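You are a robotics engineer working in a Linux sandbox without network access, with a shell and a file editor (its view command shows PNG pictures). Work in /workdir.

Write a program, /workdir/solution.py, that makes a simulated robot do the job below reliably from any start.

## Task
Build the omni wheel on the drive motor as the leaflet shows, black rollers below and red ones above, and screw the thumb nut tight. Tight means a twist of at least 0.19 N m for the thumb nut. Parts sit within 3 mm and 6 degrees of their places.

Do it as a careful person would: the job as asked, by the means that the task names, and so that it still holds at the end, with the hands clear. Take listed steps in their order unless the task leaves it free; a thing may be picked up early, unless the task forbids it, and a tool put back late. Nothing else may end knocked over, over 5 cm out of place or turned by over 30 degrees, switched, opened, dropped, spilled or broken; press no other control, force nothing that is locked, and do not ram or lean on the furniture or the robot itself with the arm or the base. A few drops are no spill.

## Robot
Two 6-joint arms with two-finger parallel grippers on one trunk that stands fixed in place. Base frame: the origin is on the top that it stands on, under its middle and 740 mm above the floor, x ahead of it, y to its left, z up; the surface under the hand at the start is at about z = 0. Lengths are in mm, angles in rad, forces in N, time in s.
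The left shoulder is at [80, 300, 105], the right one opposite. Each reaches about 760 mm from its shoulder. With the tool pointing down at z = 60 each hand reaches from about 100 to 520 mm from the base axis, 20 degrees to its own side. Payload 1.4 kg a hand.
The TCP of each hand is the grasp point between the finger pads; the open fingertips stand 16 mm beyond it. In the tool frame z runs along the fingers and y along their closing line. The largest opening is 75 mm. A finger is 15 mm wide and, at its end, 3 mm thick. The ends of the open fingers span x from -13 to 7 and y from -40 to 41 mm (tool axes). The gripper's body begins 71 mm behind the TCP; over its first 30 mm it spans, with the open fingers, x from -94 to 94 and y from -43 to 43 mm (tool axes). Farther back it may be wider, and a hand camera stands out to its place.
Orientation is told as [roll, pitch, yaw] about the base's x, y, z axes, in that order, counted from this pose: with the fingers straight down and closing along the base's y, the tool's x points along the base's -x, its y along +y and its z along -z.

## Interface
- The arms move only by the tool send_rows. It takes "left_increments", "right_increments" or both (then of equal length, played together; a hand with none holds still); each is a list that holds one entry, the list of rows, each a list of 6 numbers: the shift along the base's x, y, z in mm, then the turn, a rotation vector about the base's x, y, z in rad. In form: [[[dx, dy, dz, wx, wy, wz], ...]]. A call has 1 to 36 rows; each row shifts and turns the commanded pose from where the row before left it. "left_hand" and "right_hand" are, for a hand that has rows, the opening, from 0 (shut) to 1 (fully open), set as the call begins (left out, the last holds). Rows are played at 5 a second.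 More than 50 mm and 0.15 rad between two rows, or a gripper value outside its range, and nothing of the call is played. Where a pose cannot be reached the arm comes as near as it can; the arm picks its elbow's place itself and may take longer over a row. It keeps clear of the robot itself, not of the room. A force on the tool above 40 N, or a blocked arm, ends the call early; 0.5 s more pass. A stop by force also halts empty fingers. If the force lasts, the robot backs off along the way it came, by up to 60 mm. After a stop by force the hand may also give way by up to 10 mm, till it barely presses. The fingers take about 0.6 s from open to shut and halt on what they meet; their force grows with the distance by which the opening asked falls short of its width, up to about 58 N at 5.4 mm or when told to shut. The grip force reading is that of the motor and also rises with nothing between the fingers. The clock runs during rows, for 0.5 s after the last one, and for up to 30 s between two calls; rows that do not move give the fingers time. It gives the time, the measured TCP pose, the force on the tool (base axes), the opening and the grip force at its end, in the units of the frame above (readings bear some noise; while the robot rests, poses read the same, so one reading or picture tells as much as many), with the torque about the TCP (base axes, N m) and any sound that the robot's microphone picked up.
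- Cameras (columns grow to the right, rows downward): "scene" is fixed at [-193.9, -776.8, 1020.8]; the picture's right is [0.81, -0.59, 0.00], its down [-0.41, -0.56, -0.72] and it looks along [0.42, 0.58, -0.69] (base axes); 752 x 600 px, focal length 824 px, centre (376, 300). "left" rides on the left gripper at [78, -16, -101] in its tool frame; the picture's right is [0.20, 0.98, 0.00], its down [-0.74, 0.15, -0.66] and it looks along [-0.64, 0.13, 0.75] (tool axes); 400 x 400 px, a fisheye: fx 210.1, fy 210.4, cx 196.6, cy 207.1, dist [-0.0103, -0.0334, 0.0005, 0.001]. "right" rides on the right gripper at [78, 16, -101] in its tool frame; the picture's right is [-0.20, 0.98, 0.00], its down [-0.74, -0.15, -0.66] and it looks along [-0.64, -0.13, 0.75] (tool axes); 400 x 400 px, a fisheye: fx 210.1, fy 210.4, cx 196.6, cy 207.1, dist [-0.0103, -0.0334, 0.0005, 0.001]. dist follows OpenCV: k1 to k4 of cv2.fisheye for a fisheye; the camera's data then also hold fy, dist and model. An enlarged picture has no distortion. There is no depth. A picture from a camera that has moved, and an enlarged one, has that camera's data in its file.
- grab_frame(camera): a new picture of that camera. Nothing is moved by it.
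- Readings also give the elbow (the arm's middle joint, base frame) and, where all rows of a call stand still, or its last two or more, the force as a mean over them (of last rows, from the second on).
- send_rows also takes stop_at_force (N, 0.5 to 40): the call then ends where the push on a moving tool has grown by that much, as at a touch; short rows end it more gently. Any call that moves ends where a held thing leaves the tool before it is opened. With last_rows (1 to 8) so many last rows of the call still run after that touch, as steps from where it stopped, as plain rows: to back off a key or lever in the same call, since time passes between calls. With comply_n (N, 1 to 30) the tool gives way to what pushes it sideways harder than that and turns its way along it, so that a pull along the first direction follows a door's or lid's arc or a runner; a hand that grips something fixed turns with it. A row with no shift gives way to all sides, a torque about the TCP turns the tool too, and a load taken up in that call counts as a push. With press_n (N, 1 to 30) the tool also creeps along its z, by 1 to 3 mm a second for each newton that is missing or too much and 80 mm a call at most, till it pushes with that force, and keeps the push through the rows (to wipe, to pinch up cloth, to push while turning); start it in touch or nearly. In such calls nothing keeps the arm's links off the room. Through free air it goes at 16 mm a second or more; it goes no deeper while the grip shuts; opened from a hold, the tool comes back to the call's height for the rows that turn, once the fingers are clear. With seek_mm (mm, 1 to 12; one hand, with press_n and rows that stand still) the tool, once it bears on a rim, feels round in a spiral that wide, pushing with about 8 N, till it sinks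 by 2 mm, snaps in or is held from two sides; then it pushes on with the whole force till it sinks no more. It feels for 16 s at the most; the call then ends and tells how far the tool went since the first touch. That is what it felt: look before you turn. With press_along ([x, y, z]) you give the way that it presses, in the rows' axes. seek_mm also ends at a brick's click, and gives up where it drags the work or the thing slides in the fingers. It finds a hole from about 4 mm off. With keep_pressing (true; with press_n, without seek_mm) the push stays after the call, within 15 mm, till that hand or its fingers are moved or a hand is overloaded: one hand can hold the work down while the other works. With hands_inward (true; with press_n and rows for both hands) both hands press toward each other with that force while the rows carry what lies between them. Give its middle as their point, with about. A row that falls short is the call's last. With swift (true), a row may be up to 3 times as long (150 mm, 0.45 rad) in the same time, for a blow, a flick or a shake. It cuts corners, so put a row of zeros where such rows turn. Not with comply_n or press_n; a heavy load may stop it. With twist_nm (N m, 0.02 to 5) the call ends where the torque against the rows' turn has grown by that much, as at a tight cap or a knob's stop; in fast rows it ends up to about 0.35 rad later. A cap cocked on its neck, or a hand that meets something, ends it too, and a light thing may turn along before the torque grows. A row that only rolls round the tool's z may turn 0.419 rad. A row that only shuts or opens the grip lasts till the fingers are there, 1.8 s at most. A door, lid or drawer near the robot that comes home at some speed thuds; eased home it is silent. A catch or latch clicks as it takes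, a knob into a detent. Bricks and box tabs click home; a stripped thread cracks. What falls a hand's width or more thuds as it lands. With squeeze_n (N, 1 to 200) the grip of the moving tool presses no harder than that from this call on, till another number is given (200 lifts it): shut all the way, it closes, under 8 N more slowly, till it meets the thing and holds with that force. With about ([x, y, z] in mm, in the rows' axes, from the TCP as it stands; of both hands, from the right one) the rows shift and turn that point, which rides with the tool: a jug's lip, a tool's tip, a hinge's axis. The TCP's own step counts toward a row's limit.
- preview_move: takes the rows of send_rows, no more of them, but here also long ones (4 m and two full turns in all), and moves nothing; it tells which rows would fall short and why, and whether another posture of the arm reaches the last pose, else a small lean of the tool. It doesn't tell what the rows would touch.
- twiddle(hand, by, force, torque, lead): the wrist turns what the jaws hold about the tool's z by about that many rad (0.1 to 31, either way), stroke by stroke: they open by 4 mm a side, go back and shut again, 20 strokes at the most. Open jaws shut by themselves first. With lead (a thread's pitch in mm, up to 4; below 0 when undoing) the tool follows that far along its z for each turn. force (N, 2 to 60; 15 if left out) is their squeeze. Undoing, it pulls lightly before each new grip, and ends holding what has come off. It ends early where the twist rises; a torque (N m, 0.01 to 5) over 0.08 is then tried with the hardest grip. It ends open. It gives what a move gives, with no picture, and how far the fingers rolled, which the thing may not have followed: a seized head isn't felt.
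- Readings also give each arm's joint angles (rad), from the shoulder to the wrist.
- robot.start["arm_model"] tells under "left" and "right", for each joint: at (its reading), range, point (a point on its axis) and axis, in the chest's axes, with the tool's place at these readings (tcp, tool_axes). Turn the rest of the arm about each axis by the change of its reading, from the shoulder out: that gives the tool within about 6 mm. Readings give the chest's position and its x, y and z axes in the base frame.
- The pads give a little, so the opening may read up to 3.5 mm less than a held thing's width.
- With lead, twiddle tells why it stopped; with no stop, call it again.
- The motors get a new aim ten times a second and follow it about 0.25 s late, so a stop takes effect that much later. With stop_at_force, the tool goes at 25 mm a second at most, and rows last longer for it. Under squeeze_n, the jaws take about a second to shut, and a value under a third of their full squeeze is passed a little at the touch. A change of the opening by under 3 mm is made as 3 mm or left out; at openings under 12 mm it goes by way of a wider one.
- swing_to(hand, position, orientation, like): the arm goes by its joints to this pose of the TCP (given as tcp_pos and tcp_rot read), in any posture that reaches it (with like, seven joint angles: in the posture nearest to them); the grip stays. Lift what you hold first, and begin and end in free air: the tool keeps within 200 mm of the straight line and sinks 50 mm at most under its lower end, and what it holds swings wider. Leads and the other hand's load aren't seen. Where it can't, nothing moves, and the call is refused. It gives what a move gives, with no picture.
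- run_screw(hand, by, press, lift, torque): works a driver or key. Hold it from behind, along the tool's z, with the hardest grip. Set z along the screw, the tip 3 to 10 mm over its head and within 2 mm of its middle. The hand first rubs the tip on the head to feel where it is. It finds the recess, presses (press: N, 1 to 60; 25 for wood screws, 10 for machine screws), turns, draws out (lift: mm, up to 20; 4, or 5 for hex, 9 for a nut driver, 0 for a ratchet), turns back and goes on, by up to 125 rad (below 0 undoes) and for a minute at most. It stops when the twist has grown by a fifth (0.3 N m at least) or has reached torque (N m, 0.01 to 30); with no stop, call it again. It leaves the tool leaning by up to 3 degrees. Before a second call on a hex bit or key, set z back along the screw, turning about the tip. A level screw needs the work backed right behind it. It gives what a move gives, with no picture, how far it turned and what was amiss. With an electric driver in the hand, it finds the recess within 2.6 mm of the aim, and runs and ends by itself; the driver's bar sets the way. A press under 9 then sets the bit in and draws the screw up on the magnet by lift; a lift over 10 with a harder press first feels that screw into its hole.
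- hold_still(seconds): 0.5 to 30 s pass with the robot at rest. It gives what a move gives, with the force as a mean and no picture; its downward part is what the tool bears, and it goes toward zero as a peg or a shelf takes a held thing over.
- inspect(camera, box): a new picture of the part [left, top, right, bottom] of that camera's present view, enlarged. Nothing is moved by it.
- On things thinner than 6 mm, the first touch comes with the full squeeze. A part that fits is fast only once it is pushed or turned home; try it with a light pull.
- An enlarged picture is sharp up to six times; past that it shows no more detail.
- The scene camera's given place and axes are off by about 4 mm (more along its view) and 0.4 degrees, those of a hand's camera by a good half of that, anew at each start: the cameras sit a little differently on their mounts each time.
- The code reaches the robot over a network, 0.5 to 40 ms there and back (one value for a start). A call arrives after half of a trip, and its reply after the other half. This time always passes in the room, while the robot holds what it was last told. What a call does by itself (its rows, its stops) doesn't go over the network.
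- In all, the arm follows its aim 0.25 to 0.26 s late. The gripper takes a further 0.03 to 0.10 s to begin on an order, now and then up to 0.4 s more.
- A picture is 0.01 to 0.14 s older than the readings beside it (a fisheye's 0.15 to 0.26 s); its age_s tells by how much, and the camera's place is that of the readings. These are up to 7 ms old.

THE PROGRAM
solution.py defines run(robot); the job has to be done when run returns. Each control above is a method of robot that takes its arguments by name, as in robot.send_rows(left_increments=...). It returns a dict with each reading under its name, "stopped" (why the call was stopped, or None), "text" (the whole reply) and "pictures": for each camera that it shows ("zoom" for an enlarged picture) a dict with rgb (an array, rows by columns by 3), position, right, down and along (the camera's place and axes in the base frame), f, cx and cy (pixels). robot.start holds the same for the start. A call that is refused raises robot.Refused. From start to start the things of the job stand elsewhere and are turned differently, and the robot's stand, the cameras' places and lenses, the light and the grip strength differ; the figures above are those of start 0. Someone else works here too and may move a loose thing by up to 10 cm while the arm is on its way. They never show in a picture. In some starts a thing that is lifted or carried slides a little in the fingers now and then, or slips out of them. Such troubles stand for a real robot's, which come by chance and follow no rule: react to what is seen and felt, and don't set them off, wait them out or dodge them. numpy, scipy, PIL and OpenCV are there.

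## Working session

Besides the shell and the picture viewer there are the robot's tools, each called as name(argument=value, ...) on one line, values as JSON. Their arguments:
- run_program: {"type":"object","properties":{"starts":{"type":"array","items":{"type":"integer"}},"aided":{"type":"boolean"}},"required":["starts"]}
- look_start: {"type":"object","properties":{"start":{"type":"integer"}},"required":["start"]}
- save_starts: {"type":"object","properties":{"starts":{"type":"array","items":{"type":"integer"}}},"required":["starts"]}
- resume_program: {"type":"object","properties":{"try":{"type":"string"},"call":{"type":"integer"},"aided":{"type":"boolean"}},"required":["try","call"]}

Start 0 reads:
time: 0.0
left_tcp_pos: [397.5, 293.8, 111.6]
left_tcp_rot: [-0.014, 0.013, 0.011]
left_wrist_force: [-0.4, -0.1, -0.7]
left_ft_torque: [0.01, 0.01, -0.07]
left_finger_gap: 74.9
left_grasp_force: 0.0
left_joint angles: [0.009, 0.44, 0.0, 1.342, 1.372, 1.557, 0.019]
left_elbow: [192.0, 299.1, 344.1]
right_tcp_pos: [399.5, -294.0, 120.6]
right_tcp_rot: [0.011, 0.017, -0.009]
right_wrist_force: [0.0, -0.4, 0.0]
right_ft_torque: [0.01, 0.0, -0.02]
right_finger_gap: 74.9
right_grasp_force: 0.1
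right_joint angles: [0.01, 0.454, 0.0, 1.286, 1.419, 1.56, 0.019]
right_elbow: [196.0, -299.0, 342.1]
chest position: [0.2, -0.0, 105.1]
chest axes: [[1.0, 0.0, 0.0], [0.0, 1.0, 0.0], [0.0, 0.0, 1.0]]
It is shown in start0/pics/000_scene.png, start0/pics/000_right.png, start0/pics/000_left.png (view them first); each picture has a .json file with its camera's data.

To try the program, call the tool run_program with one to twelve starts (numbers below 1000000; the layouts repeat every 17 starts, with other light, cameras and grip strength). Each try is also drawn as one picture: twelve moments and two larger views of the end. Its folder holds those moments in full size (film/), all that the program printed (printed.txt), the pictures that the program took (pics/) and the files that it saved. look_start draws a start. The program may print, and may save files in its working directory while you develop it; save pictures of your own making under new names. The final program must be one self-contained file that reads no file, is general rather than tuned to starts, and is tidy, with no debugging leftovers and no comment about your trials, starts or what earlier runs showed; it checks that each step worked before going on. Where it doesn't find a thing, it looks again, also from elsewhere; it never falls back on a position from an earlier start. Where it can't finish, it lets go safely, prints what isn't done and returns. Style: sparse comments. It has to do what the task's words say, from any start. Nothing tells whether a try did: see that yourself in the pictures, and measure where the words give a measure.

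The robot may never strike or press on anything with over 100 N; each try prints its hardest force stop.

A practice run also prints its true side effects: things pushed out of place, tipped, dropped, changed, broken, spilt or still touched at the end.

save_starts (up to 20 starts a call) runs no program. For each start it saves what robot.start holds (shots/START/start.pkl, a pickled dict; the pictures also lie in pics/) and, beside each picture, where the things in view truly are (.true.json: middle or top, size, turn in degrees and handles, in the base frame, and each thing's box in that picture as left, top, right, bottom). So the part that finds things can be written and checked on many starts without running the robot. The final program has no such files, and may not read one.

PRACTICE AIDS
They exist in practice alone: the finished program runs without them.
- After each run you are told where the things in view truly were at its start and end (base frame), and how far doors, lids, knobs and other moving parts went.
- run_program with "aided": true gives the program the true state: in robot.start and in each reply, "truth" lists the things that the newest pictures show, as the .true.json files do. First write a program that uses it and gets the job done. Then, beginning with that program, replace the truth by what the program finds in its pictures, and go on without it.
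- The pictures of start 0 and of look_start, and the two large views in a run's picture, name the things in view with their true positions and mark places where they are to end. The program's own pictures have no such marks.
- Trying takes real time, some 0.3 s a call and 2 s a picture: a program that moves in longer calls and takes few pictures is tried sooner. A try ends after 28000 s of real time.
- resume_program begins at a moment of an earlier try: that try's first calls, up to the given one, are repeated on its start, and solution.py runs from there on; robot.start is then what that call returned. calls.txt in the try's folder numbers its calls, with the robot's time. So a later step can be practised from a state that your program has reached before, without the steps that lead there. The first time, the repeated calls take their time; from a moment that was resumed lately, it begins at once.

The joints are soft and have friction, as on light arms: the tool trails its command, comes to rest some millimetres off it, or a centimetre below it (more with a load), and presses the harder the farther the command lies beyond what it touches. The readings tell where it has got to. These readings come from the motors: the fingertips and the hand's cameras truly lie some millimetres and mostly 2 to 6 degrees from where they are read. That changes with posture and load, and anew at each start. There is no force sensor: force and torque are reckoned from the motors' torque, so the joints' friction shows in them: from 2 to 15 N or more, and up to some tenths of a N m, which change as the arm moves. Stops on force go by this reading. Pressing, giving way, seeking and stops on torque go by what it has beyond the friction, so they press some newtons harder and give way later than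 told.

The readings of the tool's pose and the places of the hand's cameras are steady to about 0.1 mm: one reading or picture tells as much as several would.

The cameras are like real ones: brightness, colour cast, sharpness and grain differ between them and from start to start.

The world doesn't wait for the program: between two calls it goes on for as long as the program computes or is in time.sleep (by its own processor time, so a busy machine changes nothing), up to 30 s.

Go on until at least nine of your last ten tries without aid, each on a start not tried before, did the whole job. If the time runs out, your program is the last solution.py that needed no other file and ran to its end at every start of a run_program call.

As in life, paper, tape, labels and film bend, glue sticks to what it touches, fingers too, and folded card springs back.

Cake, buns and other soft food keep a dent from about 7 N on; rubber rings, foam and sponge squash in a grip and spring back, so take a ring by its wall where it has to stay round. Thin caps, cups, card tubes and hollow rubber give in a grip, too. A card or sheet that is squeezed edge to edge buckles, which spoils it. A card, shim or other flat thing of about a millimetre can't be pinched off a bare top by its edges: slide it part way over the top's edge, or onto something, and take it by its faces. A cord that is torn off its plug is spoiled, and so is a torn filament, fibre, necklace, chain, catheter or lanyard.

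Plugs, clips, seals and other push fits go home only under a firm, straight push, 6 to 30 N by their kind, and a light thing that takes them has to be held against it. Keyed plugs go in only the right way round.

```bash
cd /workdir; ls -laR . | head -60; for f in start0/pics/*.json; do echo $f; cat $f; echo; done
```

```text
.:
total 16
drwxr-xr-x  4 agent agent 4096 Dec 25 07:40 .
drwxr-xr-x 22 root  root  4096 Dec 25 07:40 ..
drwxr-xr-x  2 agent agent 4096 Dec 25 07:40 pics
drwxr-xr-x  3 agent agent 4096 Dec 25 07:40 start0

./pics:
total 8
drwxr-xr-x 2 agent agent 4096 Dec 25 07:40 .
drwxr-xr-x 4 agent agent 4096 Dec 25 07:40 ..

./start0:
total 12
drwxr-xr-x 3 agent agent 4096 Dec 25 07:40 .
drwxr-xr-x 4 agent agent 4096 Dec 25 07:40 ..
drwxr-xr-x 2 agent agent 4096 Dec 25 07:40 pics

./start0/pics:
total 1032
drwxr-xr-x 2 agent agent   4096 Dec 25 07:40 .
drwxr-xr-x 3 agent agent   4096 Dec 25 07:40 ..
-rw-r--r-- 1 agent agent    270 Jan  1  1970 000_left.json
-rw-r--r-- 1 agent agent 219068 Jan  1  1970 000_left.png
-rw-r--r-- 1 agent agent    272 Jan  1  1970 000_right.json
-rw-r--r-- 1 agent agent 196557 Jan  1  1970 000_right.png
-rw-r--r-- 1 agent agent    198 Jan  1  1970 000_scene.json
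-rw-r--r-- 1 agent agent 616549 Jan  1  1970 000_scene.png
start0/pics/000_left.json
{"position": [320.7, 278.6, 213.0], "right": [-0.2138, 0.9769, -0.0087], "down": [0.7454, 0.169, 0.6448], "along": [0.6314, 0.1315, -0.7643], "f": 210.1, "cx": 196.6, "cy": 207.1, "fy": 210.4, "dist": [-0.0103, -0.0334, 0.0005, 0.001], "model": "fisheye", "age_s": 0.24}
start0/pics/000_right.json
{"position": [322.9, -277.2, 222.9], "right": [0.2105, 0.9775, 0.009], "down": [0.7488, -0.1672, 0.6414], "along": [0.6285, -0.1282, -0.7672], "f": 210.1, "cx": 196.6, "cy": 207.1, "fy": 210.4, "dist": [-0.0103, -0.0334, 0.0005, 0.001], "model": "fisheye", "age_s": 0.229}
start0/pics/000_scene.json
{"position": [-193.9, -776.8, 1020.8], "right": [0.8093, -0.5874, 0.0], "down": [-0.4076, -0.5615, -0.7202], "along": [0.4231, 0.5828, -0.6938], "f": 824.2, "cx": 376.0, "cy": 300.0, "age_s": 0.068}
```

View /workdir/start0/pics/000_scene.png

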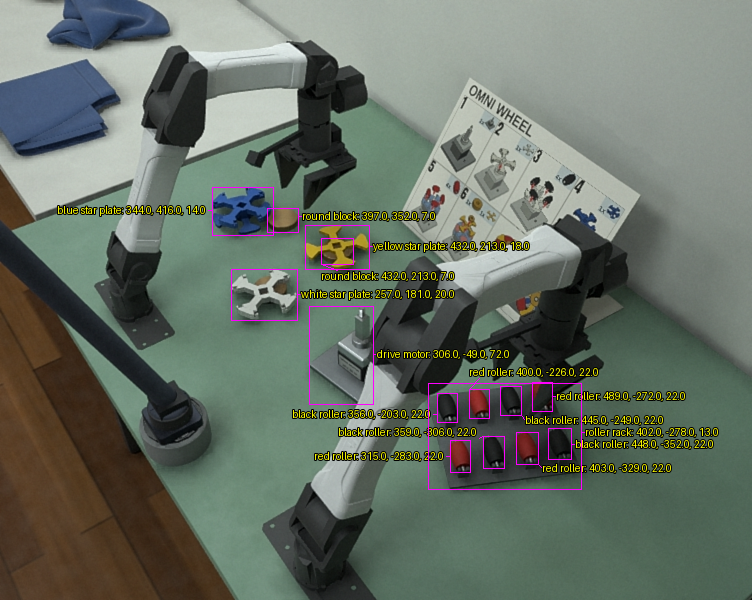

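View /workdir/start0/pics/000_right.png

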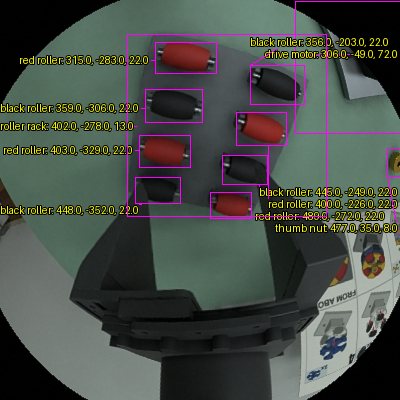

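View /workdir/start0/pics/000_left.png

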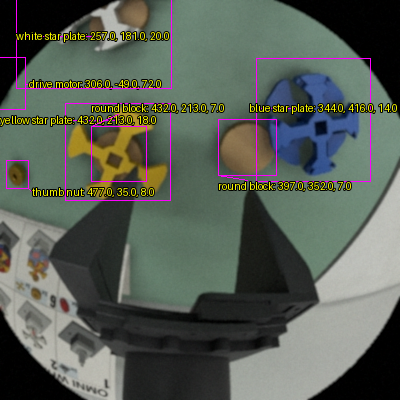

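save_starts(starts=[0,1,2,3,4,5,6,7,8,9,10,11,12,13,14,15,16])

```text
shots/0: start.pkl, pics/000_scene.true.json, pics/000_right.true.json, pics/000_left.true.json
shots/1: start.pkl, pics/000_scene.true.json, pics/000_right.true.json, pics/000_left.true.json
shots/2: start.pkl, pics/000_scene.true.json, pics/000_right.true.json, pics/000_left.true.json
shots/3: start.pkl, pics/000_scene.true.json, pics/000_right.true.json, pics/000_left.true.json
shots/4: start.pkl, pics/000_scene.true.json, pics/000_right.true.json, pics/000_left.true.json
shots/5: start.pkl, pics/000_scene.true.json, pics/000_right.true.json, pics/000_left.true.json
shots/6: start.pkl, pics/000_scene.true.json, pics/000_right.true.json, pics/000_left.true.json
shots/7: start.pkl, pics/000_scene.true.json, pics/000_right.true.json, pics/000_left.true.json
shots/8: start.pkl, pics/000_scene.true.json, pics/000_right.true.json, pics/000_left.true.json
shots/9: start.pkl, pics/000_scene.true.json, pics/000_right.true.json, pics/000_left.true.json
shots/10: start.pkl, pics/000_scene.true.json, pics/000_right.true.json, pics/000_left.true.json
shots/11: start.pkl, pics/000_scene.true.json, pics/000_right.true.json, pics/000_left.true.json
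shots/12: start.pkl, pics/000_scene.true.json, pics/000_right.true.json, pics/000_left.true.json
shots/13: start.pkl, pics/000_scene.true.json, pics/000_right.true.json, pics/000_left.true.json
shots/14: start.pkl, pics/000_scene.true.json, pics/000_right.true.json, pics/000_left.true.json
shots/15: start.pkl, pics/000_scene.true.json, pics/000_right.true.json, pics/000_left.true.json
shots/16: start.pkl, pics/000_scene.true.json, pics/000_right.true.json, pics/000_left.true.json
```

```bash
cd /workdir; nproc; free -g; python3 -c "import cv2, scipy, numpy, sys; print(cv2.__version__, scipy.__version__, numpy.__version__, sys.version)"; pip list 2>/dev/null | head -50
```

```text
2
               total        used        free      shared  buff/cache   available
Mem:               3           0           3           0           0           3
Swap:              0           0           0
4.12.0 1.16.1 2.3.5 3.13.15 (main, Aug  5 2026, 12:25:43) [GCC 15.3.0]
```

```bash
cd /workdir; ls shots/0 shots/0/pics; cat shots/0/pics/000_scene.true.json; echo; python3 -c "
import pickle, pprint
s=pickle.load(open('shots/0/start.pkl','rb'))
for k,v in s.items():
    if k=='pictures':
        for c,p in v.items():
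            print(c,{a:(b if a!='rgb' else b.shape) for a,b in p.items()})
    else: print(k, repr(v))
"
```

```text
shots/0:
pics
start.pkl

shots/0/pics:
000_left.json
000_left.png
000_left.true.json
000_right.json
000_right.png
000_right.true.json
000_scene.json
000_scene.png
000_scene.true.json
{"time_s": 0.0, "things": [{"name": "drive motor", "centre": [306.0, -49.0, 72.0], "size": [130.0, 120.0, 143.0], "yaw": -79.0, "tilt": 0, "foot_top_z": [0.0, 143.0], "box": [309, 306, 373, 404]}, {"name": "white star plate", "centre": [257.0, 181.0, 20.0], "size": [105.0, 105.0, 12.0], "yaw": -108.0, "tilt": 0, "foot_top_z": [14.0, 26.0], "box": [231, 269, 297, 320]}, {"name": "blue star plate", "centre": [344.0, 416.0, 14.0], "size": [117.0, 117.0, 28.0], "yaw": -60.0, "tilt": 0, "foot_top_z": [0.0, 28.0], "box": [212, 187, 273, 235]}, {"name": "yellow star plate", "centre": [432.0, 213.0, 18.0], "size": [117.0, 117.0, 7.0], "yaw": -110.0, "tilt": 0, "foot_top_z": [14.0, 21.0], "box": [305, 225, 369, 269]}, {"name": "black roller", "centre": [356.0, -203.0, 22.0], "size": [53.0, 27.0, 27.0], "yaw": -117.0, "tilt": 11, "foot_top_z": [7.0, 38.0], "box": [437, 393, 457, 422]}, {"name": "black roller", "centre": [359.0, -306.0, 22.0], "size": [53.0, 27.0, 27.0], "yaw": -117.0, "tilt": 11, "foot_top_z": [7.0, 38.0], "box": [483, 436, 504, 468]}, {"name": "black roller", "centre": [445.0, -249.0, 22.0], "size": [53.0, 27.0, 27.0], "yaw": -117.0, "tilt": 11, "foot_top_z": [7.0, 38.0], "box": [500, 386, 521, 415]}, {"name": "black roller", "centre": [448.0, -352.0, 22.0], "size": [53.0, 27.0, 27.0], "yaw": -117.0, "tilt": 11, "foot_top_z": [7.0, 38.0], "box": [548, 428, 571, 459]}, {"name": "red roller", "centre": [315.0, -283.0, 22.0], "size": [53.0, 27.0, 27.0], "yaw": -117.0, "tilt":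 11, "foot_top_z": [7.0, 38.0], "box": [450, 440, 470, 472]}, {"name": "red roller", "centre": [400.0, -226.0, 22.0], "size": [53.0, 27.0, 27.0], "yaw": -117.0, "tilt": 11, "foot_top_z": [7.0, 38.0], "box": [469, 389, 489, 418]}, {"name": "red roller", "centre": [403.0, -329.0, 22.0], "size": [53.0, 27.0, 27.0], "yaw": -117.0, "tilt": 11, "foot_top_z": [7.0, 38.0], "box": [516, 432, 538, 464]}, {"name": "red roller", "centre": [489.0, -272.0, 22.0], "size": [53.0, 27.0, 27.0], "yaw": -117.0, "tilt": 11, "foot_top_z": [7.0, 38.0], "box": [532, 382, 552, 411]}, {"name": "thumb nut", "centre": [477.0, 35.0, 8.0], "size": [36.0, 36.0, 16.0], "yaw": -148.0, "tilt": 0, "foot_top_z": [0.0, 16.0]}, {"name": "roller rack", "centre": [402.0, -278.0, 13.0], "size": [170.0, 196.0, 26.0], "yaw": -117.0, "tilt": 0, "foot_top_z": [0.0, 26.0], "box": [428, 383, 581, 489]}, {"name": "round block", "centre": [397.0, 352.0, 7.0], "size": [60.0, 60.0, 14.0], "yaw": -115.0, "tilt": 0, "foot_top_z": [0.0, 14.0], "box": [267, 208, 298, 232]}, {"name": "round block", "centre": [432.0, 213.0, 7.0], "size": [60.0, 60.0, 14.0], "yaw": -110.0, "tilt": 0, "foot_top_z": [0.0, 14.0], "box": [321, 238, 353, 264]}]}
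stopped None
text 'time: 0.0\nleft_tcp_pos: [397.5, 293.8, 111.6]\nleft_tcp_rot: [-0.014, 0.013, 0.011]\nleft_wrist_force: [-0.4, -0.1, -0.7]\nleft_ft_torque: [0.01, 0.01, -0.07]\nleft_finger_gap: 74.9\nleft_grasp_force: 0.0\nleft_joint angles: [0.009, 0.44, 0.0, 1.342, 1.372, 1.557, 0.019]\nleft_elbow: [192.0, 299.1, 344.1]\nright_tcp_pos: [399.5, -294.0, 120.6]\nright_tcp_rot: [0.011, 0.017, -0.009]\nright_wrist_force: [0.0, -0.4, 0.0]\nright_ft_torque: [0.01, 0.0, -0.02]\nright_finger_gap: 74.9\nright_grasp_force: 0.1\nright_joint angles: [0.01, 0.454, 0.0, 1.286, 1.419, 1.56, 0.019]\nright_elbow: [196.0, -299.0, 342.1]\nchest position: [0.2, -0.0, 105.1]\nchest axes: [[1.0, 0.0, 0.0], [0.0, 1.0, 0.0], [0.0, 0.0, 1.0]]'
time 0.0
left_tcp_pos [397.5, 293.8, 111.6]
left_tcp_rot [-0.014, 0.013, 0.011]
left_wrist_force [-0.4, -0.1, -0.7]
left_ft_torque [0.01, 0.01, -0.07]
left_finger_gap 74.9
left_grasp_force 0.0
left_joint angles [0.009, 0.44, 0.0, 1.342, 1.372, 1.557, 0.019]
left_elbow [192.0, 299.1, 344.1]
right_tcp_pos [399.5, -294.0, 120.6]
right_tcp_rot [0.011, 0.017, -0.009]
right_wrist_force [0.0, -0.4, 0.0]
right_ft_torque [0.01, 0.0, -0.02]
right_finger_gap 74.9
right_grasp_force 0.1
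right_joint angles [0.01, 0.454, 0.0, 1.286, 1.419, 1.56, 0.019]
right_elbow [196.0, -299.0, 342.1]
chest position [0.2, -0.0, 105.1]
chest axes [[1.0, 0.0, 0.0], [0.0, 1.0, 0.0], [0.0, 0.0, 1.0]]
scene {'position': array([-193.9, -776.8, 1020.8]), 'right': array([ 0.8093, -0.5874,  0.    ]), 'down': array([-0.4076, -0.5615, -0.7202]), 'along': array([ 0.4231,  0.5828, -0.6938]), 'f': 824.2, 'cx': 376.0, 'cy': 300.0, 'age_s': 0.068, 'rgb': (600, 752, 3)}
right {'position': array([ 322.9, -277.2,  222.9]), 'right': array([0.2105, 0.9775, 0.009 ]), 'down': array([ 0.7488, -0.1672,  0.6414]), 'along': array([ 0.6285, -0.1282, -0.7672]), 'f': 210.1, 'cx': 196.6, 'cy': 207.1, 'fy': 210.4, 'dist': array([-0.0103, -0.0334,  0.0005,  0.001 ]), 'model': 'fisheye', 'age_s': 0.229, 'rgb': (400, 400, 3)}
left {'position': array([320.7, 278.6, 213. ]), 'right': array([-0.2138,  0.9769, -0.0087]), 'down': array([0.7454, 0.169 , 0.6448]), 'along': array([ 0.6314,  0.1315, -0.7643]), 'f': 210.1, 'cx': 196.6, 'cy': 207.1, 'fy': 210.4, 'dist': array([-0.0103, -0.0334,  0.0005,  0.001 ]), 'model': 'fisheye', 'age_s': 0.24, 'rgb': (400, 400, 3)}
arm_model {'left': {'at': [0.00908, 0.43912, 0.0, 1.34268, 1.372, 1.55701, 0.01902], 'range': [[-2.58309, 3.01942], [-1.53589, 2.05949], [0.0, 0.0], [0.03491, 3.05433], [-1.53589, 1.53589], [0.03491, 3.10669], [-2.05949, 2.05949]], 'point': [[60.0, 300.0, -40.9], [80.0, 299.8, 0.0], [80.0, 299.8, 0.0], [192.2, 298.8, 239.0], [444.3, 296.5, 246.3], [482.9, 296.1, 171.9], [443.0, 296.0, 137.1]], 'axis': [[0.0, 0.0, -1.0], [0.0092, 1.0, 0.0], [0.0, 0.0, 0.0], [0.0092, 1.0, 0.0], [0.0092, 1.0, 0.0], [0.9999, -0.0092, -0.0122], [0.0123, 0.0137, 0.9998]], 'slides': [False, False, False, False, False, False, False], 'tcp': [397.4, 293.8, 6.6], 'tool_axes':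 [[-0.9999, -0.0098, 0.0125], [-0.01, 0.9999, -0.0136], [-0.0123, -0.0137, -0.9998]]}, 'right': {'at': [0.01047, 0.45379, 0.0, 1.28596, 1.41825, 1.55963, 0.0192], 'range': [[-2.58309, 3.01942], [-1.53589, 2.05949], [0.0, 0.0], [0.03491, 3.05433], [-1.53589, 1.53589], [0.03491, 3.10669], [-2.05949, 2.05949]], 'point': [[60.0, -300.0, -40.9], [80.0, -299.8, 0.0], [80.0, -299.8, 0.0], [195.7, -298.6, 237.3], [447.3, -295.9, 255.3], [485.6, -295.6, 180.6], [445.5, -295.6, 146.0]], 'axis': [[0.0, 0.0, 1.0], [-0.0104, 0.9999, 0.0], [0.0, 0.0, 0.0], [-0.0104, 0.9999, 0.0], [-0.0104, 0.9999, 0.0], [-0.9998, -0.0104, 0.0164], [-0.0165, 0.0109, -0.9998]], 'slides': [False, False, False, False, False, False, False], 'tcp': [399.4, -293.8, 15.7], 'tool_axes': [[-0.9998, 0.0088, 0.0166], [0.009, 0.9999, 0.0108], [-0.0165, 0.0109, -0.9998]]}}
```

```bash
cd /workdir; python3 -c "
from PIL import Image
for n,ids in enumerate([range(0,6),range(6,12),range(12,17)]):
    W=Image.new('RGB',(752*3,1200))
    for k,i in enumerate(ids):
        W.paste(Image.open(f'shots/{i}/pics/000_scene.png'),((k%3)*752,(k//3)*600))
    W.save(f'/tmp/m{n}.png')
"
```

```text
(no output)
```

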